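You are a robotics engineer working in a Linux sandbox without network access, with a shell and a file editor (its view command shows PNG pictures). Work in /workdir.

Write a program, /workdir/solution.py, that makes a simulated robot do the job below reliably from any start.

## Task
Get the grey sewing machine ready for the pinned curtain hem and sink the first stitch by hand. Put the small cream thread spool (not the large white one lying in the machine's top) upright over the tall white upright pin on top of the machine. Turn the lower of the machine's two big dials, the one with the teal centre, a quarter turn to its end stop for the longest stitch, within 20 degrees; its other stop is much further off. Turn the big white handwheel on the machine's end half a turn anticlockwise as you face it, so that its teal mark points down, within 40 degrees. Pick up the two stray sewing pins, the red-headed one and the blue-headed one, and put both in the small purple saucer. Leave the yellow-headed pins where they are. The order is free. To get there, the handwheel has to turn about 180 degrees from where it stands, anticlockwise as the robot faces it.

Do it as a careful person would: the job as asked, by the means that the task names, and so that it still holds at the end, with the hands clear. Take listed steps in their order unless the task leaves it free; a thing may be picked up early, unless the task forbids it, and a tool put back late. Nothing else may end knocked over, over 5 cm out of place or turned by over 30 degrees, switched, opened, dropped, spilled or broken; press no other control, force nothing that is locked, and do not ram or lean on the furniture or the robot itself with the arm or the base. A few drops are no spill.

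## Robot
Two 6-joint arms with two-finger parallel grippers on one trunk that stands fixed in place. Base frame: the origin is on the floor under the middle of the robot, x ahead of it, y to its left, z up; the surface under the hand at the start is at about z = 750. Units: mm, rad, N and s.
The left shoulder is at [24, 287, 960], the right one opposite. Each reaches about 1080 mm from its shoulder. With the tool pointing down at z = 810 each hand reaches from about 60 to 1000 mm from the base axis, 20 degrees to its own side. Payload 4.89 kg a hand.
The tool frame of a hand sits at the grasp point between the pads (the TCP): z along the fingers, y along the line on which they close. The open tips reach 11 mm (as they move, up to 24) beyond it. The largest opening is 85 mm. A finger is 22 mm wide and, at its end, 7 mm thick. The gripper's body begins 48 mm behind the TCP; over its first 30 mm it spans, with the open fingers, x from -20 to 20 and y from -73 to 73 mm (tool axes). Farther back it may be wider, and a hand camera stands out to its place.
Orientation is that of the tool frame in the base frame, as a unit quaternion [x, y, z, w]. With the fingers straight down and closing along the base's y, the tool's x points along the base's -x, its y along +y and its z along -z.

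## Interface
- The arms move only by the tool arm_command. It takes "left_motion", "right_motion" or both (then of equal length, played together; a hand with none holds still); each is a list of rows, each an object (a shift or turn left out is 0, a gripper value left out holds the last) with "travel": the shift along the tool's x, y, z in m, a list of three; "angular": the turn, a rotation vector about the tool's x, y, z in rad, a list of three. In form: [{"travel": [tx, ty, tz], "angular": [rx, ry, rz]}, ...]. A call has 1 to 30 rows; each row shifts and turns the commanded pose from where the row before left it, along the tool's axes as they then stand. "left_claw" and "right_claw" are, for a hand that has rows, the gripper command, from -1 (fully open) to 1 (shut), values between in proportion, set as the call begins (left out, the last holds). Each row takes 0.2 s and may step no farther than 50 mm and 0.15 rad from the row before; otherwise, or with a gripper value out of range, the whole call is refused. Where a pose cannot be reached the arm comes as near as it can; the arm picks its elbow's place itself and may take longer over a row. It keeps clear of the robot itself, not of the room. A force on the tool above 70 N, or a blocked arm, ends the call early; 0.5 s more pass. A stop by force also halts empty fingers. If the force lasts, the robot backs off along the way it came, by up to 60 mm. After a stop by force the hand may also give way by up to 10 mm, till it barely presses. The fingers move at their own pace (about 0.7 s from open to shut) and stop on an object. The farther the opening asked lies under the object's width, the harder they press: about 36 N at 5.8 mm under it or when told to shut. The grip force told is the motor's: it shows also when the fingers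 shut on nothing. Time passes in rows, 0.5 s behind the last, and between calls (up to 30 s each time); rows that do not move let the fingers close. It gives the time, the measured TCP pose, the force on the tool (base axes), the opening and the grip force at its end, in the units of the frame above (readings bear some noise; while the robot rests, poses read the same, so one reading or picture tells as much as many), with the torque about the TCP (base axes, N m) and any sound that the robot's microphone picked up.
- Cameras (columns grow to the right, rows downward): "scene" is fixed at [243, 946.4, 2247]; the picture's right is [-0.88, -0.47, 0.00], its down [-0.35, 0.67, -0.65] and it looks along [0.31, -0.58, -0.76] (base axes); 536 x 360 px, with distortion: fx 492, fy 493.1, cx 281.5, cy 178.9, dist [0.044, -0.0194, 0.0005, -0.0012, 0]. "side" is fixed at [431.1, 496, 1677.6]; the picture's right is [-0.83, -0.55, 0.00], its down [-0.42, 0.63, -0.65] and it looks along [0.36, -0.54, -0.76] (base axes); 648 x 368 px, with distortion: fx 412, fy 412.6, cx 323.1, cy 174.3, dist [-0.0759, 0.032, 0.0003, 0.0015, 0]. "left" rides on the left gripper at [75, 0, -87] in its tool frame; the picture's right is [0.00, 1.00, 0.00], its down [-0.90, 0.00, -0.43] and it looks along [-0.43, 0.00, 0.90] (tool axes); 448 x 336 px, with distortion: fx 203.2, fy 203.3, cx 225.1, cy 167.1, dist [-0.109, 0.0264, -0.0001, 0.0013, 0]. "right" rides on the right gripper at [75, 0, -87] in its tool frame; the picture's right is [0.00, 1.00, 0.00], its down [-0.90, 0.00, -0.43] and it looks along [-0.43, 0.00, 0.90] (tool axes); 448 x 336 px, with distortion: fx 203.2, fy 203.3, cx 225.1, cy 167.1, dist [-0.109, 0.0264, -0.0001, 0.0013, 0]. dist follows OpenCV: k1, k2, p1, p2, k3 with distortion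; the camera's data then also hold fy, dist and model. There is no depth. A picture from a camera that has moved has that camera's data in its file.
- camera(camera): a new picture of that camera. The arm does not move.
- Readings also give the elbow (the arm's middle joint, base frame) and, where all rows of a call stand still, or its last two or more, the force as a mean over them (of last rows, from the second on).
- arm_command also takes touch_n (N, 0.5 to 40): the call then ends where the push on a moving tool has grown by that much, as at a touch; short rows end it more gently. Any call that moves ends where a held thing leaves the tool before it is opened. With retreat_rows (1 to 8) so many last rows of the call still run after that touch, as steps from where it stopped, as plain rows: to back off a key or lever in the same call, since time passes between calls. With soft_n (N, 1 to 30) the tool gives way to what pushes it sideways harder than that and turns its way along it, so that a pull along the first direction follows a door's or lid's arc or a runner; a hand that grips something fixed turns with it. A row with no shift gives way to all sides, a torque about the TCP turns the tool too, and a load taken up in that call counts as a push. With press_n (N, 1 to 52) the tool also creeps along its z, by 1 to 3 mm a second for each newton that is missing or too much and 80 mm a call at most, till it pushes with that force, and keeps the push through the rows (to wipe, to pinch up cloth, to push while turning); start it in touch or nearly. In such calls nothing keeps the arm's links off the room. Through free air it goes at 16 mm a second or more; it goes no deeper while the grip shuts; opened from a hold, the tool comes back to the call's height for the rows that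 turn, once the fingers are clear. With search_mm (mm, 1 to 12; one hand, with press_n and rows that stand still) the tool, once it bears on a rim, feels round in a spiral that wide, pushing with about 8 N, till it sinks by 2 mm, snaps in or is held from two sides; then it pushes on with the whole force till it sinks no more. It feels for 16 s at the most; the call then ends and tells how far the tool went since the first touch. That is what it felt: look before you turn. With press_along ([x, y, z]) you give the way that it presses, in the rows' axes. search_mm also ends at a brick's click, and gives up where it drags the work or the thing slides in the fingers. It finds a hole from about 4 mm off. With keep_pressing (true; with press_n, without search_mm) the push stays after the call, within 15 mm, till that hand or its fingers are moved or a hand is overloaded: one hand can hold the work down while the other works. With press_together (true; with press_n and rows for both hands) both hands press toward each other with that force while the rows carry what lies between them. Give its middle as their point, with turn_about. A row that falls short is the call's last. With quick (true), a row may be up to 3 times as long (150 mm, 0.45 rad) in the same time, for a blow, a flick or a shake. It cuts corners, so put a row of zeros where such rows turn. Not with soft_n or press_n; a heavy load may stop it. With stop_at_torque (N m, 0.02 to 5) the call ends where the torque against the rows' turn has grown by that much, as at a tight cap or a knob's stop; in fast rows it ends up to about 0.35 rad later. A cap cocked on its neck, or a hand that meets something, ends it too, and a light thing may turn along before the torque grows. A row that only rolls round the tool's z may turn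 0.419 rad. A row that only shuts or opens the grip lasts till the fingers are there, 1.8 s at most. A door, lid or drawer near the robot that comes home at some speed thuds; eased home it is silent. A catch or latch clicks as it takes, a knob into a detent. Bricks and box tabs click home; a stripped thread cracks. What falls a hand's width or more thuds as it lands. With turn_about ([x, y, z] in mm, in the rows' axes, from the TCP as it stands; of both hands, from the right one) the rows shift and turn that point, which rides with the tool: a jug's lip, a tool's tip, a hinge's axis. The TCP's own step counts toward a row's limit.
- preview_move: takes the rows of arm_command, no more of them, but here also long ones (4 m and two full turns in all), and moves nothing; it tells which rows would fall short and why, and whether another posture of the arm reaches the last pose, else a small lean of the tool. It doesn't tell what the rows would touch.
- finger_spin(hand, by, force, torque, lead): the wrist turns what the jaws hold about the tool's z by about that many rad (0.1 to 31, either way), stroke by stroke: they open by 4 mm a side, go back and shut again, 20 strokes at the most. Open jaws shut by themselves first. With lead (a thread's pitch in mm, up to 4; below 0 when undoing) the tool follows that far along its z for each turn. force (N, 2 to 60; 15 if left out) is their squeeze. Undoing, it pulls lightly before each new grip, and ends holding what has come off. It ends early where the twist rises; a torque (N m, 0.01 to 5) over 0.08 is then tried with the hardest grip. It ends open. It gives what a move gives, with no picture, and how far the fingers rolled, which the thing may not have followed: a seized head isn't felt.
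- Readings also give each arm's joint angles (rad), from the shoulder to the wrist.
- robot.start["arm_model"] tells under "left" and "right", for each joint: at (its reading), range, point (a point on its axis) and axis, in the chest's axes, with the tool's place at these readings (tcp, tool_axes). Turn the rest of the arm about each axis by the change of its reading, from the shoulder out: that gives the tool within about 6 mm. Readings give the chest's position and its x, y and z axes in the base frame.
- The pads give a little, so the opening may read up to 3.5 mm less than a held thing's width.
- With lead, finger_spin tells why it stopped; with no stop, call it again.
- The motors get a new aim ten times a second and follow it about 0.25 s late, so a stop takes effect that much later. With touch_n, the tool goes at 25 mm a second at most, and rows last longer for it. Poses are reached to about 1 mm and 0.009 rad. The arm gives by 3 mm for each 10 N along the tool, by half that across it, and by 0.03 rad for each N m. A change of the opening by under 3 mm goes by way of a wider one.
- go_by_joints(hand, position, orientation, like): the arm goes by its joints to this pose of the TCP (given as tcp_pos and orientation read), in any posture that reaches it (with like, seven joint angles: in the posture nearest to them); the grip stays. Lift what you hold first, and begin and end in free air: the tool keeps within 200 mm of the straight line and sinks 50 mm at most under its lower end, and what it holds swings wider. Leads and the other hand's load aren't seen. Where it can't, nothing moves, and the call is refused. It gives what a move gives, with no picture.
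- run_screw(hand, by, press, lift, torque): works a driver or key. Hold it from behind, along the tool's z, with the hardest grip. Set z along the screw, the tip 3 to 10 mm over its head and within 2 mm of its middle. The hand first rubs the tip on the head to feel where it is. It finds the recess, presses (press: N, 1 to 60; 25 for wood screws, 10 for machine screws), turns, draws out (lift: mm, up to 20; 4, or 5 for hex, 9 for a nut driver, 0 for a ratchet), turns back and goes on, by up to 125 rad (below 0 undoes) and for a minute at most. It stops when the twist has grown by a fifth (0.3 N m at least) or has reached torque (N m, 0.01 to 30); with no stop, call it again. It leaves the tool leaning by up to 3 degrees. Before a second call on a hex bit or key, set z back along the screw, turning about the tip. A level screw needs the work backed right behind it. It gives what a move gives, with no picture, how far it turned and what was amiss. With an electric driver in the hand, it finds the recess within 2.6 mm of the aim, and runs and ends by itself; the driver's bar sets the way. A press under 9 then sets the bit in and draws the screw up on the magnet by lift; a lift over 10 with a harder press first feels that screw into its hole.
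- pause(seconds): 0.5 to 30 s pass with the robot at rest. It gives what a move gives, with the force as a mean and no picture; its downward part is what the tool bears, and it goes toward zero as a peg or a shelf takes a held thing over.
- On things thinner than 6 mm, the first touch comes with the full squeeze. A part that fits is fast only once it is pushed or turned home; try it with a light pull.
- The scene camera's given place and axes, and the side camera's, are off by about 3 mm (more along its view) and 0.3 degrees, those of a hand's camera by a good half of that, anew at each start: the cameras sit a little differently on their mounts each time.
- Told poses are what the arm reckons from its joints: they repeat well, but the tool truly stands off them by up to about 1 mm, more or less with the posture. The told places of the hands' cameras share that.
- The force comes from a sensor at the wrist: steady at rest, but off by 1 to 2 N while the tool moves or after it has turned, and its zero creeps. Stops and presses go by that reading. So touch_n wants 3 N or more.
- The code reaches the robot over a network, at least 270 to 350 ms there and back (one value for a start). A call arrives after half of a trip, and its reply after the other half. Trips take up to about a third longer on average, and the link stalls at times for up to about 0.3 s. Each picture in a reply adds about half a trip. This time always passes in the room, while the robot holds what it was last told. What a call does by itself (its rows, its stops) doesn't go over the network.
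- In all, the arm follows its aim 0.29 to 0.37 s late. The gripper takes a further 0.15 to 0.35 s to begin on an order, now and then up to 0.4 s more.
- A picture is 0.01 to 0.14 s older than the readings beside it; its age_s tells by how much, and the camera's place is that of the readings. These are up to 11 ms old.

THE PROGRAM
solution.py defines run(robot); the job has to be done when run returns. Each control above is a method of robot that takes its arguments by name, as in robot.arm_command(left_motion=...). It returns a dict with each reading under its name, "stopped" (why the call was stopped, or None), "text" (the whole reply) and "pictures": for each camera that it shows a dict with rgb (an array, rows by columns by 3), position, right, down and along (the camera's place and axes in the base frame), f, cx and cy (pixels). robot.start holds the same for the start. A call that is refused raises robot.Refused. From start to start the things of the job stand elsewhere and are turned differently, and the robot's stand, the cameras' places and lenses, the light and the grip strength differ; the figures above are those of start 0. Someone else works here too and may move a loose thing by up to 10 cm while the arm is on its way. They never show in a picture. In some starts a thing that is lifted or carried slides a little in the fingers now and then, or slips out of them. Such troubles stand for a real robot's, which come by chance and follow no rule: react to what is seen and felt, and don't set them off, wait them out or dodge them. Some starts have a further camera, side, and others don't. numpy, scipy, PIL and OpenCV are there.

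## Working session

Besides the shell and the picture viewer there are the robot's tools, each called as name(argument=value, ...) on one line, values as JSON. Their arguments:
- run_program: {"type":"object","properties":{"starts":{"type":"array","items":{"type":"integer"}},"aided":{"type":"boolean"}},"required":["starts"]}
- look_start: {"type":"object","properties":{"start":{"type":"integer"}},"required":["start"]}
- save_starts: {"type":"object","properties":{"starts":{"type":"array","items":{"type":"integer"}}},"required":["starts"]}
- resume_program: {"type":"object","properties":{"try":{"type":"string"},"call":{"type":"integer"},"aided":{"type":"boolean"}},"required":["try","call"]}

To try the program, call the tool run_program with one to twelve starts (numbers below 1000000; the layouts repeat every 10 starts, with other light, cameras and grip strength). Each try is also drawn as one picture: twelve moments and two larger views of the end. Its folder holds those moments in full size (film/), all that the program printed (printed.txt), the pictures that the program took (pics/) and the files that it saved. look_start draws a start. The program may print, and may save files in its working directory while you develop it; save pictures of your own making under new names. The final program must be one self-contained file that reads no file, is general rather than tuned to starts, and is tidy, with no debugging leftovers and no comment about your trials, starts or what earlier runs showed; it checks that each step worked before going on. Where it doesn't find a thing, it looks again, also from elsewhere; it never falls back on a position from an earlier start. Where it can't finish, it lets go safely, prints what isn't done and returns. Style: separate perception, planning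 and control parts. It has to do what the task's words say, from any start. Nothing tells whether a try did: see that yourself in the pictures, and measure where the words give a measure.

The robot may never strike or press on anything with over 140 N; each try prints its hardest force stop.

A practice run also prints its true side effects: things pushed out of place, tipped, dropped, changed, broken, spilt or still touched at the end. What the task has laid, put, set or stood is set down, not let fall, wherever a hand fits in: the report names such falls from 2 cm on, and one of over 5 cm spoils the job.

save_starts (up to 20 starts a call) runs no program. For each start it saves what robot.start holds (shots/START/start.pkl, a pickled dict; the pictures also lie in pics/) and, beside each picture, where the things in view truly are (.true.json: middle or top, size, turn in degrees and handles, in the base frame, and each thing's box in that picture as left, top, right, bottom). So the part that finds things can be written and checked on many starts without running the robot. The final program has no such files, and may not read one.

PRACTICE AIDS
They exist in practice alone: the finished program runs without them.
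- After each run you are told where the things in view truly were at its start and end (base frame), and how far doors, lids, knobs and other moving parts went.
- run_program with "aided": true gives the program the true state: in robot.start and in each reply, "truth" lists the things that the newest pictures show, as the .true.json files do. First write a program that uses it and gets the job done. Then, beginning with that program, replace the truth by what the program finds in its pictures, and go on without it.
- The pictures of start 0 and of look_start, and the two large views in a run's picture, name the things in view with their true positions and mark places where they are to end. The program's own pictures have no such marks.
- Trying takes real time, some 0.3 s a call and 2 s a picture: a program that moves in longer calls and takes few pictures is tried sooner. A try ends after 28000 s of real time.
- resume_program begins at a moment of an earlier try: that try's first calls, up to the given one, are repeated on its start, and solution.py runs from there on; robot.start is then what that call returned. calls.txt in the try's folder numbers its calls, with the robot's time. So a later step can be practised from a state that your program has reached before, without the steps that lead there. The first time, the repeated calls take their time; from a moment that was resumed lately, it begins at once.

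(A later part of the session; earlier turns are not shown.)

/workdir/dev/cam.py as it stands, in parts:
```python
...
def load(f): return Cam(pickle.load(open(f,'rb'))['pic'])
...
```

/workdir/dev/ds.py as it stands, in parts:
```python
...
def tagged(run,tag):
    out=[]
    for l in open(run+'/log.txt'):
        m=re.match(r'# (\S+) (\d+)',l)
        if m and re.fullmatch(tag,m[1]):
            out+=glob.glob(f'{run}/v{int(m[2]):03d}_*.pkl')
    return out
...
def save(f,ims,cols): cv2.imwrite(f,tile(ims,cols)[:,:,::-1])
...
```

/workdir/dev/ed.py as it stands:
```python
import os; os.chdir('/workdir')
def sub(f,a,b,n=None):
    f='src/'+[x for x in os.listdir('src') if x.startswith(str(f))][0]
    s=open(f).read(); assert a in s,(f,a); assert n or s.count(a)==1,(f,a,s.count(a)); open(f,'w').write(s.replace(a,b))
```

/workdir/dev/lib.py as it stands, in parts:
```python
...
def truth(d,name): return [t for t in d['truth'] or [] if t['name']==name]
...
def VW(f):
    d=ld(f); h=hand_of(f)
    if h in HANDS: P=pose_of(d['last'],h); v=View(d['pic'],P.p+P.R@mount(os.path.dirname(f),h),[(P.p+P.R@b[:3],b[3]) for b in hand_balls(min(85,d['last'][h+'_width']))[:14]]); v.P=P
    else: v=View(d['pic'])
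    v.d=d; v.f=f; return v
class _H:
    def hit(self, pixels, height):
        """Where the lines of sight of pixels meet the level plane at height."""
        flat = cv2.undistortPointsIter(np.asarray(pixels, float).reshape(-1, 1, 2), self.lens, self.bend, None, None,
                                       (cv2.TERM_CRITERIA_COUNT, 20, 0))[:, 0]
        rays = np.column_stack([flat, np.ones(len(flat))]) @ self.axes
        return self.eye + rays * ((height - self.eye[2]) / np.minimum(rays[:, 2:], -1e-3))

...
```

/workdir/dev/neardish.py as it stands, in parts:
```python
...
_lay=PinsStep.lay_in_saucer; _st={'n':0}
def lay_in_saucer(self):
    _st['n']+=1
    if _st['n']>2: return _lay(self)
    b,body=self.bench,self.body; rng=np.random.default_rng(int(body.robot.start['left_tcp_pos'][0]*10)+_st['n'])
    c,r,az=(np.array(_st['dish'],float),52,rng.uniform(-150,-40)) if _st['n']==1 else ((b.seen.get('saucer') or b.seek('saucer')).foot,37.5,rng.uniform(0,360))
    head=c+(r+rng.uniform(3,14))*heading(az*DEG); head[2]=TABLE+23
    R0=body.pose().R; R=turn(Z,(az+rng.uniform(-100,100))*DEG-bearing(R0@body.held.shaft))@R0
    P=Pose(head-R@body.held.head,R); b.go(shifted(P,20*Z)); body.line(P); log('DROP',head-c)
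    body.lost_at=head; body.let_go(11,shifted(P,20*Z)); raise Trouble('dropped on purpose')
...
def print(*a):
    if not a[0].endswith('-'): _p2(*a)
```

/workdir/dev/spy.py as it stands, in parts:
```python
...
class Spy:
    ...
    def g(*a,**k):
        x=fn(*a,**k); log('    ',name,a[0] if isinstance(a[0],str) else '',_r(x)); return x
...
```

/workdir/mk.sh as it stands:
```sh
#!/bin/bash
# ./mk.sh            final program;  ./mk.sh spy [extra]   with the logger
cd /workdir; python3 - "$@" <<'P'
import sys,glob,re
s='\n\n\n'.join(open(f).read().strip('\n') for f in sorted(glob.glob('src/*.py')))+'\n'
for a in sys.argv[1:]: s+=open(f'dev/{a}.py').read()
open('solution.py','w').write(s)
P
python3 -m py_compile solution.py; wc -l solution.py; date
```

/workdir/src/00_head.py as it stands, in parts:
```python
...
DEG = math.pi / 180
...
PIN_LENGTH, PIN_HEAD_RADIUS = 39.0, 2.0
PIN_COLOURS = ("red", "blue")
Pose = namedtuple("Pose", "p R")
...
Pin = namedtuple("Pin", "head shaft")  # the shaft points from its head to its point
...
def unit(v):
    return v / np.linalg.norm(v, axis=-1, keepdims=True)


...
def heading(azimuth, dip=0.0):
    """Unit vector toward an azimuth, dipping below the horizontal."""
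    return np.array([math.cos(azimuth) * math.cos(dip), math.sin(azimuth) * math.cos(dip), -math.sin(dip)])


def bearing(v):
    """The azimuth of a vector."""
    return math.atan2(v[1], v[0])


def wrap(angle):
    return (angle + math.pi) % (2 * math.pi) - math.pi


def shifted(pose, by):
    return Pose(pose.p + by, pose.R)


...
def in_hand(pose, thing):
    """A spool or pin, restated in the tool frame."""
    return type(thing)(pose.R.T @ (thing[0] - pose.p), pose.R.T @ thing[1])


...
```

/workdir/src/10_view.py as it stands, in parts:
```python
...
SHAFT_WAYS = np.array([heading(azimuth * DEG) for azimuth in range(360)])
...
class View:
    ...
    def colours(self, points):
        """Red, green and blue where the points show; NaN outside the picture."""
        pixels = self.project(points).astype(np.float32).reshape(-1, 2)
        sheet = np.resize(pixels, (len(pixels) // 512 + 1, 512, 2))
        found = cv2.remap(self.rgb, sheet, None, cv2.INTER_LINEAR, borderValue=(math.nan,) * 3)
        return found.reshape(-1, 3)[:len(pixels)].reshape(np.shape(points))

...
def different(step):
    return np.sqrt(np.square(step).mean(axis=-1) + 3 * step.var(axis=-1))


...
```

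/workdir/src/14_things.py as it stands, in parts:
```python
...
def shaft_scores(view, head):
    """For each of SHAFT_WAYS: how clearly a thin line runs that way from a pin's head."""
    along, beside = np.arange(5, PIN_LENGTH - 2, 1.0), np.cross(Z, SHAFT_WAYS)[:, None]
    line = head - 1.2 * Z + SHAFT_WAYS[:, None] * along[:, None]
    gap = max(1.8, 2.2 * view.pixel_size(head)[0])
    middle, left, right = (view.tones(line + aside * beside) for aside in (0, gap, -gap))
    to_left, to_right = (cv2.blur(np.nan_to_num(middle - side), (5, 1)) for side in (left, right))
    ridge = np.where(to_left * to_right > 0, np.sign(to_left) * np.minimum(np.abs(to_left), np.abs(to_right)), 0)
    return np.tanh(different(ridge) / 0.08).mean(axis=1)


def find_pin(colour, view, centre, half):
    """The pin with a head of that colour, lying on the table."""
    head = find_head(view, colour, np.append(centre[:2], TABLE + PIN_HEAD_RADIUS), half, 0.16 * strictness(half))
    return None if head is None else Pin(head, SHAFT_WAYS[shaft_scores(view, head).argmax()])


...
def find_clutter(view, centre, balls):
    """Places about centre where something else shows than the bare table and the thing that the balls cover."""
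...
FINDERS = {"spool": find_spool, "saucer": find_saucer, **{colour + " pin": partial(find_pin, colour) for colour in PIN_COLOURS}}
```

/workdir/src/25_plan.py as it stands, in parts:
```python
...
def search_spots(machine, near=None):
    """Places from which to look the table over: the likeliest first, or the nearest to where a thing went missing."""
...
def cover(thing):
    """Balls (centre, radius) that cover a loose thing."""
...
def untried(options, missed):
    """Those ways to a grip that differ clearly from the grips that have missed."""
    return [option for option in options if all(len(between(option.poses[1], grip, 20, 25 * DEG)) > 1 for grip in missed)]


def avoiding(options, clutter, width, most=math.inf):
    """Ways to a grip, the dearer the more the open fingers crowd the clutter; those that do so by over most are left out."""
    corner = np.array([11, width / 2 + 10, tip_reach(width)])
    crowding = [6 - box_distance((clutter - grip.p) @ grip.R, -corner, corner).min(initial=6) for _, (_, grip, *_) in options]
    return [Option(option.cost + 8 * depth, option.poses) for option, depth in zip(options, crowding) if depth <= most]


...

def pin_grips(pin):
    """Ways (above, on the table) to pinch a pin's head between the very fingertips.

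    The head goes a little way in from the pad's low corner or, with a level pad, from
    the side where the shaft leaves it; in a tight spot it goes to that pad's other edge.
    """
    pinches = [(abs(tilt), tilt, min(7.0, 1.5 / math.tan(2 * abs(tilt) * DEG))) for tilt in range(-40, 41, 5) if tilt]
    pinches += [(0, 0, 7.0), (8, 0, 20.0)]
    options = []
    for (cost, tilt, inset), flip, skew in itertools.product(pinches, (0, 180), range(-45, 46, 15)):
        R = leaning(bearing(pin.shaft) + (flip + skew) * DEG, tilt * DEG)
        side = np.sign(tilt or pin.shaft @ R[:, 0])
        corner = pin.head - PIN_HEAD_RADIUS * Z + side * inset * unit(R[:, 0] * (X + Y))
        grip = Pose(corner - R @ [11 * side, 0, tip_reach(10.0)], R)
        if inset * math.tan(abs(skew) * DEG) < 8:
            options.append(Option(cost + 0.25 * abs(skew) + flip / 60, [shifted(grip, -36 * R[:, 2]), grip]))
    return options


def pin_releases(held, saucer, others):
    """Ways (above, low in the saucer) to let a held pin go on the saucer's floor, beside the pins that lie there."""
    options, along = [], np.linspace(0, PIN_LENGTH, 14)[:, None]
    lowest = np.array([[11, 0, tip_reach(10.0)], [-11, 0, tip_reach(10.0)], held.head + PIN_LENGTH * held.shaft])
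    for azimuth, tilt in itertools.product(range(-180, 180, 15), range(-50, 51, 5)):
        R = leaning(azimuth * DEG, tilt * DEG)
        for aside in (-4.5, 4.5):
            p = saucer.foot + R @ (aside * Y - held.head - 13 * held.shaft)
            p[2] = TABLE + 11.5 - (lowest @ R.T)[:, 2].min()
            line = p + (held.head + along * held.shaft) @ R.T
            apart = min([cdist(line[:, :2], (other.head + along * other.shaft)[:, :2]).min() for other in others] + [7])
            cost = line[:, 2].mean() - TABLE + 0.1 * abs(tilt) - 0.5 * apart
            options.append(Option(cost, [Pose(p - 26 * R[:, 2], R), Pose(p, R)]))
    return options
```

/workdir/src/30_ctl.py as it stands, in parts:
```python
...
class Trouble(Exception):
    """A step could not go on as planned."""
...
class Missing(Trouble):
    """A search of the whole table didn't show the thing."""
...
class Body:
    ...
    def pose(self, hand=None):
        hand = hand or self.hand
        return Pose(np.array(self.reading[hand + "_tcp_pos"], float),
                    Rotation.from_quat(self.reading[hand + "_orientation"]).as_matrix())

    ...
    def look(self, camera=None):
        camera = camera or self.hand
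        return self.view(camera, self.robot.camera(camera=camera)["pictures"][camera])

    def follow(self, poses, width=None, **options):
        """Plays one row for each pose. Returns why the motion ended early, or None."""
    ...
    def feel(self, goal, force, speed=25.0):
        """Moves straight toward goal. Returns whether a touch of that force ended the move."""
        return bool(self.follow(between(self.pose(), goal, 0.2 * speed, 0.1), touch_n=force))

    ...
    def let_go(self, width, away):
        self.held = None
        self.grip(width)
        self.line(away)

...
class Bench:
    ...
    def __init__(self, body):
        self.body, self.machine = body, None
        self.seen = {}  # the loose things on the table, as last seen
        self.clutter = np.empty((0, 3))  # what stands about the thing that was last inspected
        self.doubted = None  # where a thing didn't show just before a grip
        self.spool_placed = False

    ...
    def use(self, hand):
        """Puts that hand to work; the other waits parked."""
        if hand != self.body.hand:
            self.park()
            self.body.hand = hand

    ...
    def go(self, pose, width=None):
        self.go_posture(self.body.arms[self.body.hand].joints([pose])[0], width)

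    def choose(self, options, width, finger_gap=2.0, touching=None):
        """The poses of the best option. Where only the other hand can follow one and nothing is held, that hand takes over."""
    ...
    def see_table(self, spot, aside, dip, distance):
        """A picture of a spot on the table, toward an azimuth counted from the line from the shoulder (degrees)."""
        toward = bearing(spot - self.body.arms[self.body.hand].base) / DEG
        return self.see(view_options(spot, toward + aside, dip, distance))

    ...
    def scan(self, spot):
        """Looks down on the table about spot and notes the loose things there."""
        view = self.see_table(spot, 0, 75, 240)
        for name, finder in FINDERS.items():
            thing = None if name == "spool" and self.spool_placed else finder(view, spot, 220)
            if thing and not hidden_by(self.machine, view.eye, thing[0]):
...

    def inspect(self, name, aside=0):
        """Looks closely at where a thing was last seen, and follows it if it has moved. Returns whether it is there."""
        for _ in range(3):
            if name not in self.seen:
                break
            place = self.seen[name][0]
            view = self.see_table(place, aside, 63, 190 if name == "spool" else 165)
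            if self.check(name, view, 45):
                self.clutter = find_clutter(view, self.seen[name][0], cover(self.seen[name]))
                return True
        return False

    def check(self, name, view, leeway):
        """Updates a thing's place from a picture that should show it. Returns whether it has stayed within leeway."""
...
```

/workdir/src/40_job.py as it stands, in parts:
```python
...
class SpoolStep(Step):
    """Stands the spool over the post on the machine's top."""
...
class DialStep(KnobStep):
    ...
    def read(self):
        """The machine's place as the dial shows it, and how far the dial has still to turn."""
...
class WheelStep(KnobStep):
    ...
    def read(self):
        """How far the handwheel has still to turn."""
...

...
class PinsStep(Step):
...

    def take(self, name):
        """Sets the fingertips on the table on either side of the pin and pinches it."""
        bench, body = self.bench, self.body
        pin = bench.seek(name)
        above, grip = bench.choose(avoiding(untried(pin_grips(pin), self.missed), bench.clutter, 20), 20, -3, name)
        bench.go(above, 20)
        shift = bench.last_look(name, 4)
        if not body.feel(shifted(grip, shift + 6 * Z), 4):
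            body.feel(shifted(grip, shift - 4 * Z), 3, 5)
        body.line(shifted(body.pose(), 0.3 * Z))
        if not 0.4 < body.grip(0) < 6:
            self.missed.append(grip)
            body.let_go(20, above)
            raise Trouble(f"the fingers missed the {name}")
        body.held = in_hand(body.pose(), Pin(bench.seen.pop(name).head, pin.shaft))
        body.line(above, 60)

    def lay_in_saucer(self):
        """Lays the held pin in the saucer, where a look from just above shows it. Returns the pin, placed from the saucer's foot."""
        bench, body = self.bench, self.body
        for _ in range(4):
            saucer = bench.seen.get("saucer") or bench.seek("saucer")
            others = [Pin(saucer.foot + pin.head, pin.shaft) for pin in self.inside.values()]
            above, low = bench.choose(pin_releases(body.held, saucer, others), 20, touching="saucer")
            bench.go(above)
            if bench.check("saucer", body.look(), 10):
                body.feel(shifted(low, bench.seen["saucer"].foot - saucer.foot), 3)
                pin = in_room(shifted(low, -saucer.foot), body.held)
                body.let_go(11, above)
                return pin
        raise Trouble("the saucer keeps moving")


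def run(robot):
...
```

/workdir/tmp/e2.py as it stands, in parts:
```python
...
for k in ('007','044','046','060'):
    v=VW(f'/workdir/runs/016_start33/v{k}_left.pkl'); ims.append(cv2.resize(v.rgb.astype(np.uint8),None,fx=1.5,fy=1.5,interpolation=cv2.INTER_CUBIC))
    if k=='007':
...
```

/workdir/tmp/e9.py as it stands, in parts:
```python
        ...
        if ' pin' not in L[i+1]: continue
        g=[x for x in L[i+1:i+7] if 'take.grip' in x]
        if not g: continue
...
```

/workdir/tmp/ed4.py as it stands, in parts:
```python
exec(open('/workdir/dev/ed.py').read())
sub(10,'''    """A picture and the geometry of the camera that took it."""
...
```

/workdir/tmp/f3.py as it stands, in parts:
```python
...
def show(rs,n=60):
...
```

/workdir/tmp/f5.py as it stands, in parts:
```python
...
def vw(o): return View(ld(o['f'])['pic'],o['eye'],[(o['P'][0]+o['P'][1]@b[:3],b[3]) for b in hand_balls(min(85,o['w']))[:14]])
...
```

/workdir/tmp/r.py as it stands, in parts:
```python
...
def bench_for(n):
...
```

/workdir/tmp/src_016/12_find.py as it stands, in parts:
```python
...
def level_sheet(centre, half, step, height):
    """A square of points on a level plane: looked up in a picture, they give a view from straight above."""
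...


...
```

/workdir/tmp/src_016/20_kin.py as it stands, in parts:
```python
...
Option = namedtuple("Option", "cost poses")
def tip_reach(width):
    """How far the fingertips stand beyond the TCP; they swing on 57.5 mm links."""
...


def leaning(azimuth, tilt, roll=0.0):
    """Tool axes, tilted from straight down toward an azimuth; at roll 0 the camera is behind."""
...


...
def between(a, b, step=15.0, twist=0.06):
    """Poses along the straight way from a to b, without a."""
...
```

```bash
cd /workdir; cat > tmp/ed5.py <<'E'
exec(open('/workdir/dev/ed.py').read())
def cut(f,a,b,new):
    f='src/'+[x for x in os.listdir('src') if x.startswith(str(f))][0]
    s=open(f).read(); i=s.index(a); j=s.index(b,i) if b else len(s); open(f,'w').write(s[:i]+new+s[j:])
sub(14,'how clearly a thin line runs that way from a pin\'s head.','how clearly a thin line, with the same ground on both sides, runs that way from a pin\'s head.')
sub(14,'return np.tanh(different(ridge) / 0.08).mean(axis=1)','return (np.tanh(different(ridge) / 0.06) / (1 + (different(to_left - to_right) / 0.17) ** 2)).mean(axis=1)')
sub(25,'width / 2 + 10, tip_reach','width / 2 + 8, tip_reach')
cut(25,'def pin_grips','def pin_releases','''def pin_grips(pin):
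    """Ways (above, on the table) to pinch a pin's head between the very fingertips.

    The head goes a little way in from the pad's low corner. The pads have to meet
    it before they meet the shaft, or they ride up over the pin.
    """
    pinches = [(abs(tilt), tilt, np.sign(tilt), min(7.0, 1.5 / math.tan(2 * abs(tilt) * DEG))) for tilt in range(-40, 41, 5) if tilt]
    pinches += [(cost, 0, side, inset) for cost, inset in ((0, 7.0), (8, 2.0)) for side in (1, -1)]
    options = []
    for (cost, tilt, side, inset), flip, skew in itertools.product(pinches, (0, 180), range(-40, 41, 10)):
        R = leaning(bearing(pin.shaft) + (flip + skew) * DEG, tilt * DEG)
        shaft_on_pad = inset if side * pin.shaft @ R[:, 0] > 0 else min(22 - inset, 1.5 / max(abs(R[2, 0]), 0.01))
        if shaft_on_pad * math.tan(abs(skew) * DEG) < PIN_HEAD_RADIUS:
            corner = pin.head - PIN_HEAD_RADIUS * Z + side * inset * unit(R[:, 0] * (X + Y))
            grip = Pose(corner - R @ [11 * side, 0, tip_reach(10.0)], R)
            options.append(Option(cost + 0.25 * abs(skew) + flip / 60, [shifted(grip, -36 * R[:, 2]), grip]))
    return options


def pin_slides(pin, clutter):
    """Ways (above, on it, slid, lifted) to draw a pin out from beside the clutter, with the shut fingertips on its shaft."""
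    line = pin.head + np.outer([0, 0.5, 1], PIN_LENGTH * pin.shaft)
    away = 22 * max(SHAFT_WAYS[::10], key=lambda way: sum(cdist(line + far * way, clutter).min() for far in (7, 22)))
    options = []
    for back, azimuth, tilt in itertools.product((18, 26, 34), range(-180, 180, 15), (0, 3)):
        on_it = Pose(pin.head + back * pin.shaft + (tip_reach(0) - PIN_HEAD_RADIUS) * Z, leaning(azimuth * DEG, tilt * DEG))
        options.append(Option(0.3 * back + tilt, [shifted(on_it, by) for by in (36 * Z, 0, away, away + 36 * Z)]))
    return options


''')
sub(25,"for back, azimuth, tilt in itertools.product((18, 26, 34), range(-180, 180, 15), (0, 3)):","for back, azimuth in itertools.product((18, 26, 34), range(-180, 180, 15)):")
sub(25,"leaning(azimuth * DEG, tilt * DEG))\n        options.append(Option(0.3 * back + tilt,","leaning(azimuth * DEG, 0))\n        options.append(Option(0.3 * back,")
sub(30,"self.doubted = None  # where a thing didn't show just before a grip","self.doubted = {}  # where things didn't show just before a grip")
cut(30,'    def inspect(',None,'''    def sight(self, name, view):
        """Updates a thing's place from a picture that should show it. Returns how far it has moved, or inf if it doesn't show."""
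        place = self.seen[name][0]
        thing = FINDERS[name](view, place, 30) or FINDERS[name](view, place, 140)
        if not thing:
            return math.inf
        self.seen[name] = thing
        return np.linalg.norm(thing[0] - place)

    def inspect(self, name):
        """Looks closely at where a thing was last seen, at need from several sides, and follows it if it has moved.

        Returns whether it is there; if not, it is forgotten.
        """
        for aside, dip in ((0, 63), (0, 90), (-45, 60), (45, 60)):
            for _ in range(3):
                view = self.see_table(self.seen[name][0], aside, dip, 190 if name == "spool" else 165)
                moved = self.sight(name, view)
                if moved <= 45:
                    self.clutter = find_clutter(view, self.seen[name][0], cover(self.seen[name]))
                    return True
                if moved == math.inf:
                    break
        self.body.lost_at = self.seen.pop(name)[0]
        return False

    def last_look(self, name, leeway):
        """From just above a thing: how far it lies from where it was seen.

        It can be hard to make out from here, so a thing that was doubted before and has lain still since counts as there.
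        """
        thing, doubted = self.seen[name], self.doubted.pop(name, math.inf)
        if self.sight(name, self.body.look()) > leeway:
            if np.linalg.norm(doubted - thing[0]) > leeway:
                self.doubted[name] = thing[0]
                raise Trouble(f"the {name} is not seen where it was")
            self.seen[name] = thing
        return self.seen[name][0] - thing[0]

    def seek(self, name):
        """Returns a thing as seen from close by; searches the table if it isn't where it was last seen."""
        with suppress(OutOfReach):
            if name in self.seen and self.inspect(name):
                return self.seen[name]
        for spot in search_spots(self.machine, self.body.lost_at):
            with suppress(OutOfReach):
                self.scan(spot)
                if name in self.seen and self.inspect(name):
                    return self.seen[name]
        raise Missing(f"the {name} is nowhere to be seen")
''')
cut(40,'''    def take(self, name):''','''    def lay_in_saucer''','''    def touch_down(self, pose):
        """Lowers the fingertips until they touch, at about pose."""
        if not self.body.feel(shifted(pose, 6 * Z), 4):
            self.body.feel(shifted(pose, -4 * Z), 3, 5)

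    def slide_clear(self, pin):
        """Draws a pin out to where the fingers fit around its head."""
        bench, body = self.bench, self.body
        above, on_it, slid, lifted = bench.choose(avoiding(pin_slides(pin, bench.clutter), bench.clutter, 0, 5), 0, -3, "pin")
        bench.go(above, 1)
        self.touch_down(on_it)
        body.follow(between(body.pose(), shifted(body.pose(), slid.p - on_it.p), 3), press_n=4)
        body.line(lifted, 60)

    def take(self, name):
        """Sets the fingertips on the table on either side of the pin's head and pinches it."""
        bench, body = self.bench, self.body
        pin = bench.seek(name)
        if not avoiding(pin_grips(pin), bench.clutter, 10, 3):
            with suppress(OutOfReach):
                self.slide_clear(name)
            pin = bench.seek(name)
        above, grip = bench.choose(avoiding(untried(pin_grips(pin), self.missed), bench.clutter, 10), 10, -3, name)
        bench.go(above, 30)
        grip = shifted(grip, bench.last_look(name, 4))
        body.grip(10)
        self.touch_down(grip)
        body.line(shifted(body.pose(), 0.3 * Z))
        if not 0.4 < body.grip(0) < 6:
            self.missed.append(grip)
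            body.let_go(10, above)
            raise Trouble(f"the fingers missed the {name}")
        body.held = in_hand(body.pose(), Pin(bench.seen.pop(name).head, pin.shaft))
        body.line(above, 60)

''')
sub(40,'def slide_clear(self, pin):','def slide_clear(self, name):')
sub(40,'''        above, on_it, slid, lifted = bench.choose(avoiding(pin_slides(pin, bench.clutter), bench.clutter, 0, 5), 0, -3, "pin")
''','''        slides = avoiding(pin_slides(bench.seen[name], bench.clutter), bench.clutter, 0, 5)
        above, on_it, slid, lifted = bench.choose(slides, 0, -3, name)
''')
sub(40,'saucer = bench.seen.get("saucer") or bench.seek("saucer")','saucer = bench.seen["saucer"]')
sub(40,'''            if bench.check("saucer", body.look(), 10):
''','''            moved = bench.sight("saucer", body.look())
            if moved <= 10:
''')
sub(40,'''                return pin
        raise Trouble("the saucer''','''                return pin
            if moved == math.inf:
                bench.seek("saucer")
        raise Trouble("the saucer''')
open('dev/ed.py','a').write('''
def cut(f,a,b,new):
    f='src/'+[x for x in os.listdir('src') if x.startswith(str(f))][0]
    s=open(f).read(); i=s.index(a); j=s.index(b,i) if b else len(s); open(f,'w').write(s[:i]+new+s[j:])
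''')
open('dev/neardish.py','a').write('''
def _sp(s):
    s.bench.use('left'); s.bench.seek('spool'); s.bench.spool_placed=True; return '-'
SpoolStep.carry_out=_sp
''')
E
python3 tmp/ed5.py; grep -n "\.check(" src/*; ./mk.sh spy neardish; cd tmp; cat > e6.py <<'E'
from r import *
b=bench_for(0); b.body.hand='left'
# reach map for pins of all directions
for x,y in[(850,100),(900,-50),(950,100),(980,250),(1000,100),(1030,200),(1050,0),(760,-120),(500,100)]:
    o=''
    for az in range(0,360,30):
        pin=Pin(np.array([x,y,752.]),heading(az*DEG)); b.body.hand='left'
        try: g=b.choose(pin_grips(pin),10,-3)[1]; o+=' %s%+03d'%(b.body.hand[0],round(math.degrees(math.asin(g.R[2,0]))))
        except OutOfReach: o+=' ----'
    print(x,y,o)
E
OMP_NUM_THREADS=1 python3 e6.py
```

```text
1729 solution.py
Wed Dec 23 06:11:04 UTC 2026
850 100  l+00 l+00 l+00 l+00 l+00 l+00 l+00 l+00 l+00 l+00 l+00 l+00
900 -50  l-15 l-20 l+20 l+15 l+15 l-15 l+15 l+15 l+20 l-20 l-15 l-15
950 100  l-10 l-10 l-20 l+15 l+10 l-10 l-10 l+10 l+15 l-15 l-10 l-10
980 250  l-05 l-05 l-10 l+10 l+10 l+05 l-05 l+05 l+10 l-15 l-10 l-05
1000 100  l-20 l-25 l-30 l+25 l+25 l-20 l-20 l+25 l+25 l-30 l-20 l-20
1030 200  l-20 l-25 l-30 l+25 l+25 l+20 l-20 l+25 l+25 l-30 l-25 l-20
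1050 0  ---- ---- ---- ---- ---- ---- ---- ---- ---- ---- ---- ----
760 -120  l+00 l+00 l+00 l+00 l+00 l+00 l+00 l+00 l+00 l+00 l+00 l+00
500 100  l+00 l+00 l+00 l+00 l+00 l+00 l+00 l+00 l+00 l+00 l+00 l+00
```

run_program(starts=[30,31,33,35,36,38], aided=true)

```text
start 30: the program ran to its end; ended at 176 s after 100 calls; force stops 0; side effects: none; picture: runs/020_start30/film.png
truly, at the start (base frame, mm): thread spool middle [826.0, 1.0, 778.0], turned 138.0 degrees; upright spool pin top [822.0, -282.0, 1038.0], turned 170.0 degrees; stitch length dial middle [873.0, -191.0, 883.0], turned to 150.0 degrees (shut 0.0, open 240.0); handwheel middle [778.0, -239.0, 976.0], turned to 0.0 degrees (shut 0.0, open 360.0); small saucer middle [727.0, 45.0, 757.0], turned 98.0 degrees
truly, at the end (base frame, mm): thread spool middle [858.0, -84.0, 778.0], turned 133.0 degrees; upright spool pin top [822.0, -282.0, 1038.0], turned 170.0 degrees; stitch length dial middle [873.0, -191.0, 883.0], turned to 150.0 degrees (shut 0.0, open 240.0); handwheel middle [778.0, -239.0, 976.0], turned to 0.0 degrees (shut 0.0, open 360.0); loose pin middle [733.0, 49.0, 755.0], turned 165.0 degrees; small saucer middle [727.0, 45.0, 757.0], turned 98.0 degrees; loose pin middle [730.0, 40.0, 755.0], turned 164.0 degrees; monitor middle [585.0, -430.0, 962.0], turned 90.0 degrees; monitor power button middle [415.0, -395.0, 888.0], slid to -0.0 (shut 0.0, open 2.0)
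truly, parts that move: stitch length dial turns from 0 (shut) to 240 (open) degrees: 150 at the start, 150 to 150 on the way, 150 at the end; handwheel turns from 0 (shut) to 360 (open) degrees: 0 at the start, 0 to 0 on the way, 0 at the end; monitor power button slides from 0 (shut) to 2 (open) mm: -0 at the start, -0 to -0 on the way, -0 at the end; winder spindle turns from 0 (shut) to 360 (open) degrees: -0 at the start, -0 to -0 on the way, -0 at the end; stitch dial turns from 0 (shut) to 180 (open) degrees: 0 at the start, 0 to 0 on the way, 0 at the end; stitch width wheel turns from 0 (shut) to 100 (open) degrees: 50 at the start, 50 to 50 on the way, 50 at the end; power switch turns from -14 (shut) to 14 (open) degrees: 14 at the start, 14 to 14 on the way, 14 at the end; needle position wheel turns from 0 (shut) to 100 (open) degrees: 50 at the start, 50 to 50 on the way, 50 at the end
Working on both stray pins in the saucer: dropped on purpose
Working on both stray pins in the saucer: dropped on purpose
Done: both stray pins in the saucer

start 31: the program ran to its end; ended at 249 s after 137 calls; force stops 0; side effects: none; picture: runs/020_start31/film.png
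truly, at the start (base frame, mm): thread spool middle [681.0, 14.0, 778.0], turned 91.0 degrees; upright spool pin top [722.0, -382.0, 1038.0], turned 170.0 degrees; stitch length dial middle [773.0, -291.0, 883.0], turned to 150.0 degrees (shut 0.0, open 240.0); handwheel middle [678.0, -339.0, 976.0], turned to 0.0 degrees (shut 0.0, open 360.0); small saucer middle [598.0, 104.0, 757.0], turned 163.0 degrees; winder spindle middle [728.0, -334.0, 1043.0], turned to -0.0 degrees (shut 0.0, open 360.0); monitor middle [485.0, -530.0, 962.0], turned 90.0 degrees
truly, at the end (base frame, mm): thread spool middle [681.0, 14.0, 778.0], turned 91.0 degrees; upright spool pin top [722.0, -382.0, 1038.0], turned 170.0 degrees; stitch length dial middle [773.0, -291.0, 883.0], turned to 150.0 degrees (shut 0.0, open 240.0); handwheel middle [678.0, -339.0, 976.0], turned to 0.0 degrees (shut 0.0, open 360.0); loose pin middle [589.0, 103.0, 755.0], turned -22.0 degrees; small saucer middle [597.0, 101.0, 757.0], turned 161.0 degrees; loose pin middle [604.0, 106.0, 755.0], turned 164.0 degrees; monitor middle [485.0, -530.0, 962.0], turned 90.0 degrees
truly, parts that move: stitch length dial turns from 0 (shut) to 240 (open) degrees: 150 at the start, 150 to 150 on the way, 150 at the end; handwheel turns from 0 (shut) to 360 (open) degrees: 0 at the start, 0 to 0 on the way, 0 at the end; winder spindle turns from 0 (shut) to 360 (open) degrees: -0 at the start, -0 to -0 on the way, -0 at the end; stitch dial turns from 0 (shut) to 180 (open) degrees: 0 at the start, 0 to 0 on the way, 0 at the end; stitch width wheel turns from 0 (shut) to 100 (open) degrees: 50 at the start, 50 to 50 on the way, 50 at the end; needle position wheel turns from 0 (shut) to 100 (open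) degrees: 50 at the start, 50 to 50 on the way, 50 at the end; speed slider slides from 0 (shut) to 44 (open) mm: 22 at the start, 22 to 22 on the way, 22 at the end; thread tension wheel turns from 0 (shut) to 100 (open) degrees: 50 at the start, 50 to 50 on the way, 50 at the end
Working on both stray pins in the saucer: dropped on purpose
Working on both stray pins in the saucer: dropped on purpose
Working on both stray pins in the saucer: the fingers missed the red pin
Working on both stray pins in the saucer: the fingers missed the red pin
Done: both stray pins in the saucer

start 33: the program ran to its end; ended at 253 s after 154 calls; force stops 0; side effects: none; picture: runs/020_start33/film.png
truly, at the start (base frame, mm): thread spool middle [850.0, -10.0, 778.0], turned -89.0 degrees; upright spool pin top [822.0, -282.0, 1038.0], turned 170.0 degrees; stitch length dial middle [873.0, -191.0, 883.0], turned to 150.0 degrees (shut 0.0, open 240.0); handwheel middle [778.0, -239.0, 976.0], turned to 0.0 degrees (shut 0.0, open 360.0); small saucer middle [771.0, 67.0, 757.0], turned -150.0 degrees; monitor middle [585.0, -430.0, 962.0], turned 90.0 degrees; monitor power button middle [415.0, -395.0, 888.0], slid to -0.0 (shut 0.0, open 2.0); winder spindle middle [828.0, -234.0, 1043.0], turned to -0.0 degrees (shut 0.0, open 360.0); stitch width wheel middle [871.0, -236.0, 1022.0], turned to 50.0 degrees (shut 0.0, open 100.0)
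truly, at the end (base frame, mm): thread spool middle [850.0, -10.0, 778.0], turned -89.0 degrees; upright spool pin top [822.0, -282.0, 1038.0], turned 170.0 degrees; stitch length dial middle [873.0, -191.0, 883.0], turned to 150.0 degrees (shut 0.0, open 240.0); handwheel middle [778.0, -239.0, 976.0], turned to 0.0 degrees (shut 0.0, open 360.0); loose pin middle [763.0, 72.0, 755.0], turned -14.0 degrees; small saucer middle [767.0, 65.0, 757.0], turned -148.0 degrees; loose pin middle [740.0, 72.0, 762.0], turned -28.0 degrees; monitor middle [585.0, -430.0, 962.0], turned 90.0 degrees; monitor power button middle [415.0, -395.0, 888.0], slid to -0.0 (shut 0.0, open 2.0)
truly, parts that move: stitch length dial turns from 0 (shut) to 240 (open) degrees: 150 at the start, 150 to 150 on the way, 150 at the end; handwheel turns from 0 (shut) to 360 (open) degrees: 0 at the start, 0 to 0 on the way, 0 at the end; monitor power button slides from 0 (shut) to 2 (open) mm: -0 at the start, -0 to -0 on the way, -0 at the end; winder spindle turns from 0 (shut) to 360 (open) degrees: -0 at the start, -0 to -0 on the way, -0 at the end; stitch width wheel turns from 0 (shut) to 100 (open) degrees: 50 at the start, 50 to 50 on the way, 50 at the end; stitch dial turns from 0 (shut) to 180 (open) degrees: 0 at the start, 0 to 0 on the way, 0 at the end; power switch turns from -14 (shut) to 14 (open) degrees: 14 at the start, 14 to 14 on the way, 14 at the end; needle position wheel turns from 0 (shut) to 100 (open) degrees: 50 at the start, 50 to 50 on the way, 50 at the end
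Working on both stray pins in the saucer: dropped on purpose
Working on both stray pins in the saucer: dropped on purpose
Working on both stray pins in the saucer: the fingers missed the blue pin
Working on both stray pins in the saucer: it is out of reach
Done: both stray pins in the saucer

start 35: the program ran to its end; ended at 178 s after 98 calls; force stops 0; side effects: none; picture: runs/020_start35/film.png
truly, at the start (base frame, mm): thread spool middle [876.0, 120.0, 778.0], turned 111.0 degrees; upright spool pin top [822.0, -282.0, 1038.0], turned 170.0 degrees; stitch length dial middle [873.0, -191.0, 883.0], turned to 150.0 degrees (shut 0.0, open 240.0); handwheel middle [778.0, -239.0, 976.0], turned to 0.0 degrees (shut 0.0, open 360.0); small saucer middle [704.0, -24.0, 757.0], turned 172.0 degrees; monitor middle [585.0, -430.0, 962.0], turned 90.0 degrees; monitor power button middle [415.0, -395.0, 888.0], slid to -0.0 (shut 0.0, open 2.0); winder spindle middle [828.0, -234.0, 1043.0], turned to -0.0 degrees (shut 0.0, open 360.0)
truly, at the end (base frame, mm): thread spool middle [876.0, 120.0, 778.0], turned 111.0 degrees; upright spool pin top [822.0, -282.0, 1038.0], turned 170.0 degrees; stitch length dial middle [873.0, -191.0, 883.0], turned to 150.0 degrees (shut 0.0, open 240.0); handwheel middle [778.0, -239.0, 976.0], turned to 0.0 degrees (shut 0.0, open 360.0); loose pin middle [706.0, -30.0, 755.0], turned 149.0 degrees; small saucer middle [704.0, -24.0, 757.0], turned 172.0 degrees; loose pin middle [712.0, -22.0, 755.0], turned 152.0 degrees; monitor middle [585.0, -430.0, 962.0], turned 90.0 degrees; monitor power button middle [415.0, -395.0, 888.0], slid to -0.0 (shut 0.0, open 2.0)
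truly, parts that move: stitch length dial turns from 0 (shut) to 240 (open) degrees: 150 at the start, 150 to 150 on the way, 150 at the end; handwheel turns from 0 (shut) to 360 (open) degrees: 0 at the start, 0 to 0 on the way, 0 at the end; monitor power button slides from 0 (shut) to 2 (open) mm: -0 at the start, -0 to -0 on the way, -0 at the end; winder spindle turns from 0 (shut) to 360 (open) degrees: -0 at the start, -0 to -0 on the way, -0 at the end; stitch dial turns from 0 (shut) to 180 (open) degrees: 0 at the start, 0 to 0 on the way, 0 at the end; stitch width wheel turns from 0 (shut) to 100 (open) degrees: 50 at the start, 50 to 50 on the way, 50 at the end; needle position wheel turns from 0 (shut) to 100 (open) degrees: 50 at the start, 50 to 50 on the way, 50 at the end; thread tension wheel turns from 0 (shut) to 100 (open) degrees: 50 at the start, 50 to 50 on the way, 50 at the end
Working on both stray pins in the saucer: dropped on purpose
Working on both stray pins in the saucer: dropped on purpose
Done: both stray pins in the saucer

start 36: the program ran to its end; ended at 198 s after 104 calls; force stops 0; side effects: none; picture: runs/020_start36/film.png
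truly, at the start (base frame, mm): thread spool middle [799.0, 120.0, 778.0], turned 153.0 degrees; upright spool pin top [822.0, -282.0, 1038.0], turned 170.0 degrees; stitch length dial middle [873.0, -191.0, 883.0], turned to 150.0 degrees (shut 0.0, open 240.0); handwheel middle [778.0, -239.0, 976.0], turned to 0.0 degrees (shut 0.0, open 360.0); small saucer middle [710.0, -33.0, 757.0], turned 14.0 degrees
truly, at the end (base frame, mm): thread spool middle [799.0, 120.0, 778.0], turned 153.0 degrees; upright spool pin top [822.0, -282.0, 1038.0], turned 170.0 degrees; stitch length dial middle [873.0, -191.0, 883.0], turned to 150.0 degrees (shut 0.0, open 240.0); handwheel middle [778.0, -239.0, 976.0], turned to 0.0 degrees (shut 0.0, open 360.0); loose pin middle [712.0, -39.0, 755.0], turned 150.0 degrees; small saucer middle [710.0, -33.0, 757.0], turned 14.0 degrees; loose pin middle [716.0, -31.0, 755.0], turned 150.0 degrees; monitor middle [585.0, -430.0, 962.0], turned 90.0 degrees; monitor power button middle [415.0, -395.0, 888.0], slid to -0.0 (shut 0.0, open 2.0)
truly, parts that move: stitch length dial turns from 0 (shut) to 240 (open) degrees: 150 at the start, 150 to 150 on the way, 150 at the end; handwheel turns from 0 (shut) to 360 (open) degrees: 0 at the start, 0 to 0 on the way, 0 at the end; monitor power button slides from 0 (shut) to 2 (open) mm: -0 at the start, -0 to -0 on the way, -0 at the end; stitch dial turns from 0 (shut) to 180 (open) degrees: 0 at the start, 0 to 0 on the way, 0 at the end; stitch width wheel turns from 0 (shut) to 100 (open) degrees: 50 at the start, 50 to 50 on the way, 50 at the end; needle position wheel turns from 0 (shut) to 100 (open) degrees: 50 at the start, 50 to 50 on the way, 50 at the end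; thread tension wheel turns from 0 (shut) to 100 (open) degrees: 50 at the start, 50 to 50 on the way, 50 at the end; reverse lever slides from 0 (shut) to 13 (open) mm: -0 at the start, -0 to -0 on the way, -0 at the end
Working on both stray pins in the saucer: dropped on purpose
Working on both stray pins in the saucer: dropped on purpose
Done: both stray pins in the saucer

start 38: the program ran to its end; ended at 190 s after 100 calls; force stops 0; side effects: none; picture: runs/020_start38/film.png
truly, at the start (base frame, mm): thread spool middle [831.0, -44.0, 778.0], turned -77.0 degrees; upright spool pin top [772.0, -332.0, 1038.0], turned 170.0 degrees; stitch length dial middle [823.0, -241.0, 883.0], turned to 150.0 degrees (shut 0.0, open 240.0); handwheel middle [728.0, -289.0, 976.0], turned to 0.0 degrees (shut 0.0, open 360.0); small saucer middle [745.0, 46.0, 757.0], turned -84.0 degrees; monitor middle [535.0, -480.0, 962.0], turned 90.0 degrees; monitor power button middle [365.0, -445.0, 888.0], slid to -0.0 (shut 0.0, open 2.0)
truly, at the end (base frame, mm): thread spool middle [831.0, -44.0, 778.0], turned -77.0 degrees; upright spool pin top [772.0, -332.0, 1038.0], turned 170.0 degrees; stitch length dial middle [823.0, -241.0, 883.0], turned to 150.0 degrees (shut 0.0, open 240.0); handwheel middle [728.0, -289.0, 976.0], turned to 0.0 degrees (shut 0.0, open 360.0); loose pin middle [751.0, 50.0, 755.0], turned 165.0 degrees; small saucer middle [745.0, 46.0, 757.0], turned -84.0 degrees; loose pin middle [749.0, 40.0, 755.0], turned 166.0 degrees; monitor middle [535.0, -480.0, 962.0], turned 90.0 degrees
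truly, parts that move: stitch length dial turns from 0 (shut) to 240 (open) degrees: 150 at the start, 150 to 150 on the way, 150 at the end; handwheel turns from 0 (shut) to 360 (open) degrees: 0 at the start, 0 to 0 on the way, 0 at the end; monitor power button slides from 0 (shut) to 2 (open) mm: -0 at the start, -0 to -0 on the way, -0 at the end; stitch dial turns from 0 (shut) to 180 (open) degrees: 0 at the start, 0 to 0 on the way, 0 at the end; stitch width wheel turns from 0 (shut) to 100 (open) degrees: 50 at the start, 50 to 50 on the way, 50 at the end; needle position wheel turns from 0 (shut) to 100 (open) degrees: 50 at the start, 50 to 50 on the way, 50 at the end; thread tension wheel turns from 0 (shut) to 100 (open) degrees: 50 at the start, 50 to 50 on the way, 50 at the end; reverse lever slides from 0 (shut) to 13 (open) mm: -0 at the start, -0 to -0 on the way, -0 at the end
Working on both stray pins in the saucer: dropped on purpose
Working on both stray pins in the saucer: dropped on purpose
Done: both stray pins in the saucer
```

```bash
cd /workdir/runs; for n in 30 31 33 35 36 38; do echo == $n $(grep -E "DROP|DISH" 020_start$n/log.txt | sed 's/\(\.[0-9]\)[0-9]*/\1/g'); grep -B4 -A4 "slide_clear L" 020_start$n/log.txt | grep -E "pin  |slide_clear L" | sed 's/[T] \[[^]]*\]//g' | cut -c1-120; done; cd ../tmp; OMP_NUM_THREADS=1 python3 - <<'E'
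import re,sys
s=open('e9.py').read().replace("L[i+1:i+7] if 'take.grip' in x","L[i+1:i+9] if 'take.grip' in x and '1.0}' in x"); open('e9.py','w').write(s)
E
OMP_NUM_THREADS=1 python3 e9.py '020_*'
```

```text
== 30 DISH [695.0, 315.0, 759.0] DROP [-48.6 -39.8 14. ] DROP [-42.2 13.6 23. ]
     red pin  [[645.25, 275.62, 752.0], [0.19, -0.98, -0.0]]
55 96.8 take.slide_clear L 8 {'press_n': 4} [635.1, 241.3, 775.5] F [0.2, 1.6, 4.0]  w 0.0 17.4  
     red pin  [[631.85, 259.66, 752.0], [0.16, -0.99, -0.0]]
     blue pin  [[684.05, 59.06, 752.0], [-0.63, -0.78, -0.0]]
80 138.0 take.slide_clear L 8 {'press_n': 4} [653.2, 52.3, 775.7] F [0.8, -0.9, 3.4]  w 0.0 21.3  
     blue pin  [[664.93, 66.44, 752.0], [-0.59, -0.81, -0.0]]
== 31 DISH [595.0, 215.0, 759.0] DROP [ 22.6 -51.8 14. ] DROP [-42.1 -1.0 23. ] DISH [595.0, 220.0, 759.0] DISH [596.0, 222.0, 759.0]
     red pin  [[616.77, 163.04, 752.0], [-0.83, -0.56, -0.0]]
55 100.3 take.slide_clear L 8 {'press_n': 4} [622.0, 159.6, 775.4] F [-1.3, -1.1, 2.6]  w 0.0 15.0  
     blue pin  [[553.96, 102.43, 752.0], [-0.33, -0.95, -0.0]]
76 140.7 take.slide_clear L 8 {'press_n': 4} [524.2, 77.5, 774.1] F [1.5, -0.3, 4.0]  w 0.0 11.1  
     blue pin  [[533.57, 102.35, 752.0], [-0.28, -0.96, -0.0]]
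     red pin  [[625.6, 168.57, 752.0], [-0.77, -0.64, -0.0]]
117 213.9 take.slide_clear L 8 {'press_n': 4} [624.9, 162.9, 774.3] F [-2.1, -1.4, 4.4]  w 0.0 11.5  
== 33 DISH [695.0, 315.0, 759.0] DROP [-40.0 -46.6 14. ] DROP [36.3 18.5 23. ]
     red pin  [[653.85, 267.6, 752.0], [-0.98, 0.21, -0.0]]
58 99.6 take.slide_clear L 8 {'press_n': 4} [621.9, 255.5, 775.5] F [1.4, 1.2, 4.4]  w 0.0 20.0  
     red pin  [[640.36, 252.47, 752.0], [-0.98, 0.17, -0.0]]
== 35 DISH [695.0, 315.0, 759.0] DROP [ 38.1 -50.7 14. ] DROP [ -9.3 -45.0 23. ]
== 36 DISH [695.0, 315.0, 759.0] DROP [-37.8 -46.3 14. ] DROP [-30.8 38.8 23. ]
     red pin  [[657.59, 268.06, 752.0], [0.57, -0.82, -0.0]]
59 111.7 take.slide_clear L 8 {'press_n': 4} [653.9, 236.6, 775.6] F [1.0, 0.8, 2.4]  w 0.0 25.6  
     red pin  [[646.34, 252.97, 752.0], [0.57, -0.82, -0.0]]
     blue pin  [[677.68, 5.75, 752.0], [-0.87, -0.5, -0.0]]
84 155.4 take.slide_clear L 8 {'press_n': 4} [648.1, 12.3, 775.8] F [0.8, -1.3, 3.2]  w 0.0 27.6  
     blue pin  [[663.96, 21.49, 752.0], [-0.85, -0.53, -0.0]]
== 38 DISH [645.0, 265.0, 759.0] DROP [ 25.3 -54.2 14. ] DROP [ 8.0 42.6 23. ]
     red pin  [[669.41, 209.51, 752.0], [-0.94, -0.34, -0.0]]
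55 102.1 take.slide_clear L 8 {'press_n': 4} [652.6, 180.1, 774.9] F [-1.1, 1.5, 3.7]  w 0.0 26.1  
     red pin  [[675.81, 190.16, 752.0], [-0.95, -0.31, -0.0]]
     blue pin  [[751.39, 90.13, 752.0], [-0.5, 0.87, -0.0]]
80 149.5 take.slide_clear L 8 {'press_n': 4} [741.8, 126.6, 775.3] F [0.7, -2.3, 5.4]  w 0.0 25.8  
     blue pin  [[751.04, 110.81, 752.0], [-0.5, 0.87, -0.0]]
020_31/122 tilt  -0 head [ 9.7  0.2 21.1] skew -40 low -1.2 rise 0.1 w 4.0 | true [ 8.  1. 21.] skew -38
020_31/60 tilt   0 head [-9.1 -0.3 23.1] skew  40 low 0.8 rise 1.3 w 0.0 | true [-10.  -1.  23.] skew 81
020_31/99 tilt  -0 head [ 8.4 -0.7 23.3] skew -40 low 1.0 rise 1.1 w 0.0 | true [ 9.  0. 23.] skew -80
020_33/99 tilt  -0 head [-8.9  0.3 24.3] skew -39 low 2.0 rise 1.0 w 0.0 | true [-9.  1. 24.] skew 49
020_35/65 tilt   0 head [ 8.8 -0.2 22.2] skew  -0 low -0.1 rise 0.0 w 3.5 | true [ 9. -0. 22.] skew -1
020_35/83 tilt  -0 head [ 9.  -0.5 21.9] skew   0 low -0.4 rise 0.0 w 3.5 | true [ 9. -0. 22.] skew 2
020_33/138 tilt  30 head [-9.6  0.1 23. ] skew -40 low 0.2 rise 0.0 w 3.6 | true [-9.  0. 23.] skew 54
27
```

```bash
cd /workdir/tmp; cat > f7.py <<'E'
import sys; sys.path.insert(0,'/workdir/dev')
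from lib import *
ims=[]
for r,lo in (('020_start33',90),('020_start31',45)):
    r='/workdir/runs/'+r
    for f in tagged(r,r'take.*inspect.see'):
        if int(f[-12:-9])<lo: continue
        v=VW(f); aim=v.hit([[225,167]],752)[0]
        ps=[p for p in(find_pin(c,v,aim,12) for c in PIN_COLOURS) if p]
        im=np.nan_to_num(v.colours(level_sheet(aim,50,.5,752))); im=np.clip(im/np.median(im)*110,0,255).astype(np.uint8)
        def dot(p,c): cv2.circle(im,tuple((100+2*(p-aim)[:2]).astype(int).tolist()),2,c,-1)
        for t in truth(v.d,'loose pin'): dot(np.array(t['centre'])-23*heading(t['yaw']*DEG),(0,255,0))
        for p in ps: dot(p.head+44*p.shaft,(255,0,0)); sc=shaft_scores(v,p.head)
        cv2.putText(im,f[14:-9].replace('start','')+(' %.2f'%sc.max() if ps else ''),(1,9),0,.35,(255,255,0),1); ims.append(im)
save('z.png',ims[:14],7)
E
OMP_NUM_THREADS=1 python3 f7.py; OMP_NUM_THREADS=1 python3 - <<'E'
from f5 import *
R=[r for r in pickle.load(open('PS.pkl','rb')) if r['head'] is not None and r['o']['tag']=='inspect.see']
S=[]
for r in R:
    sc=shaft_scores(vw(r['o']),r['head']); e=np.abs(wrap((np.arange(360)-sc.argmax())*DEG))/DEG
    S.append((round(float(sc.max()),2),round(float(sc.max()-sc[e>15].max()),2),bool(abs(wrap(sc.argmax()*DEG-bearing(r['true'][1])))<.1)))
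print(sorted(S,key=lambda s:s[1])[:24])
E
```

```text
[(0.34, 0.02, True), (0.27, 0.05, True), (0.42, 0.06, False), (0.41, 0.08, True), (0.4, 0.08, True), (0.37, 0.08, True), (0.31, 0.09, True), (0.29, 0.1, True), (0.44, 0.1, False), (0.37, 0.12, True), (0.5, 0.12, True), (0.27, 0.13, True), (0.29, 0.14, True), (0.39, 0.15, True), (0.39, 0.16, True), (0.34, 0.16, True), (0.36, 0.16, True), (0.48, 0.16, True), (0.47, 0.17, True), (0.42, 0.18, True), (0.39, 0.18, False), (0.39, 0.18, True), (0.4, 0.19, True), (0.49, 0.21, True)]
```

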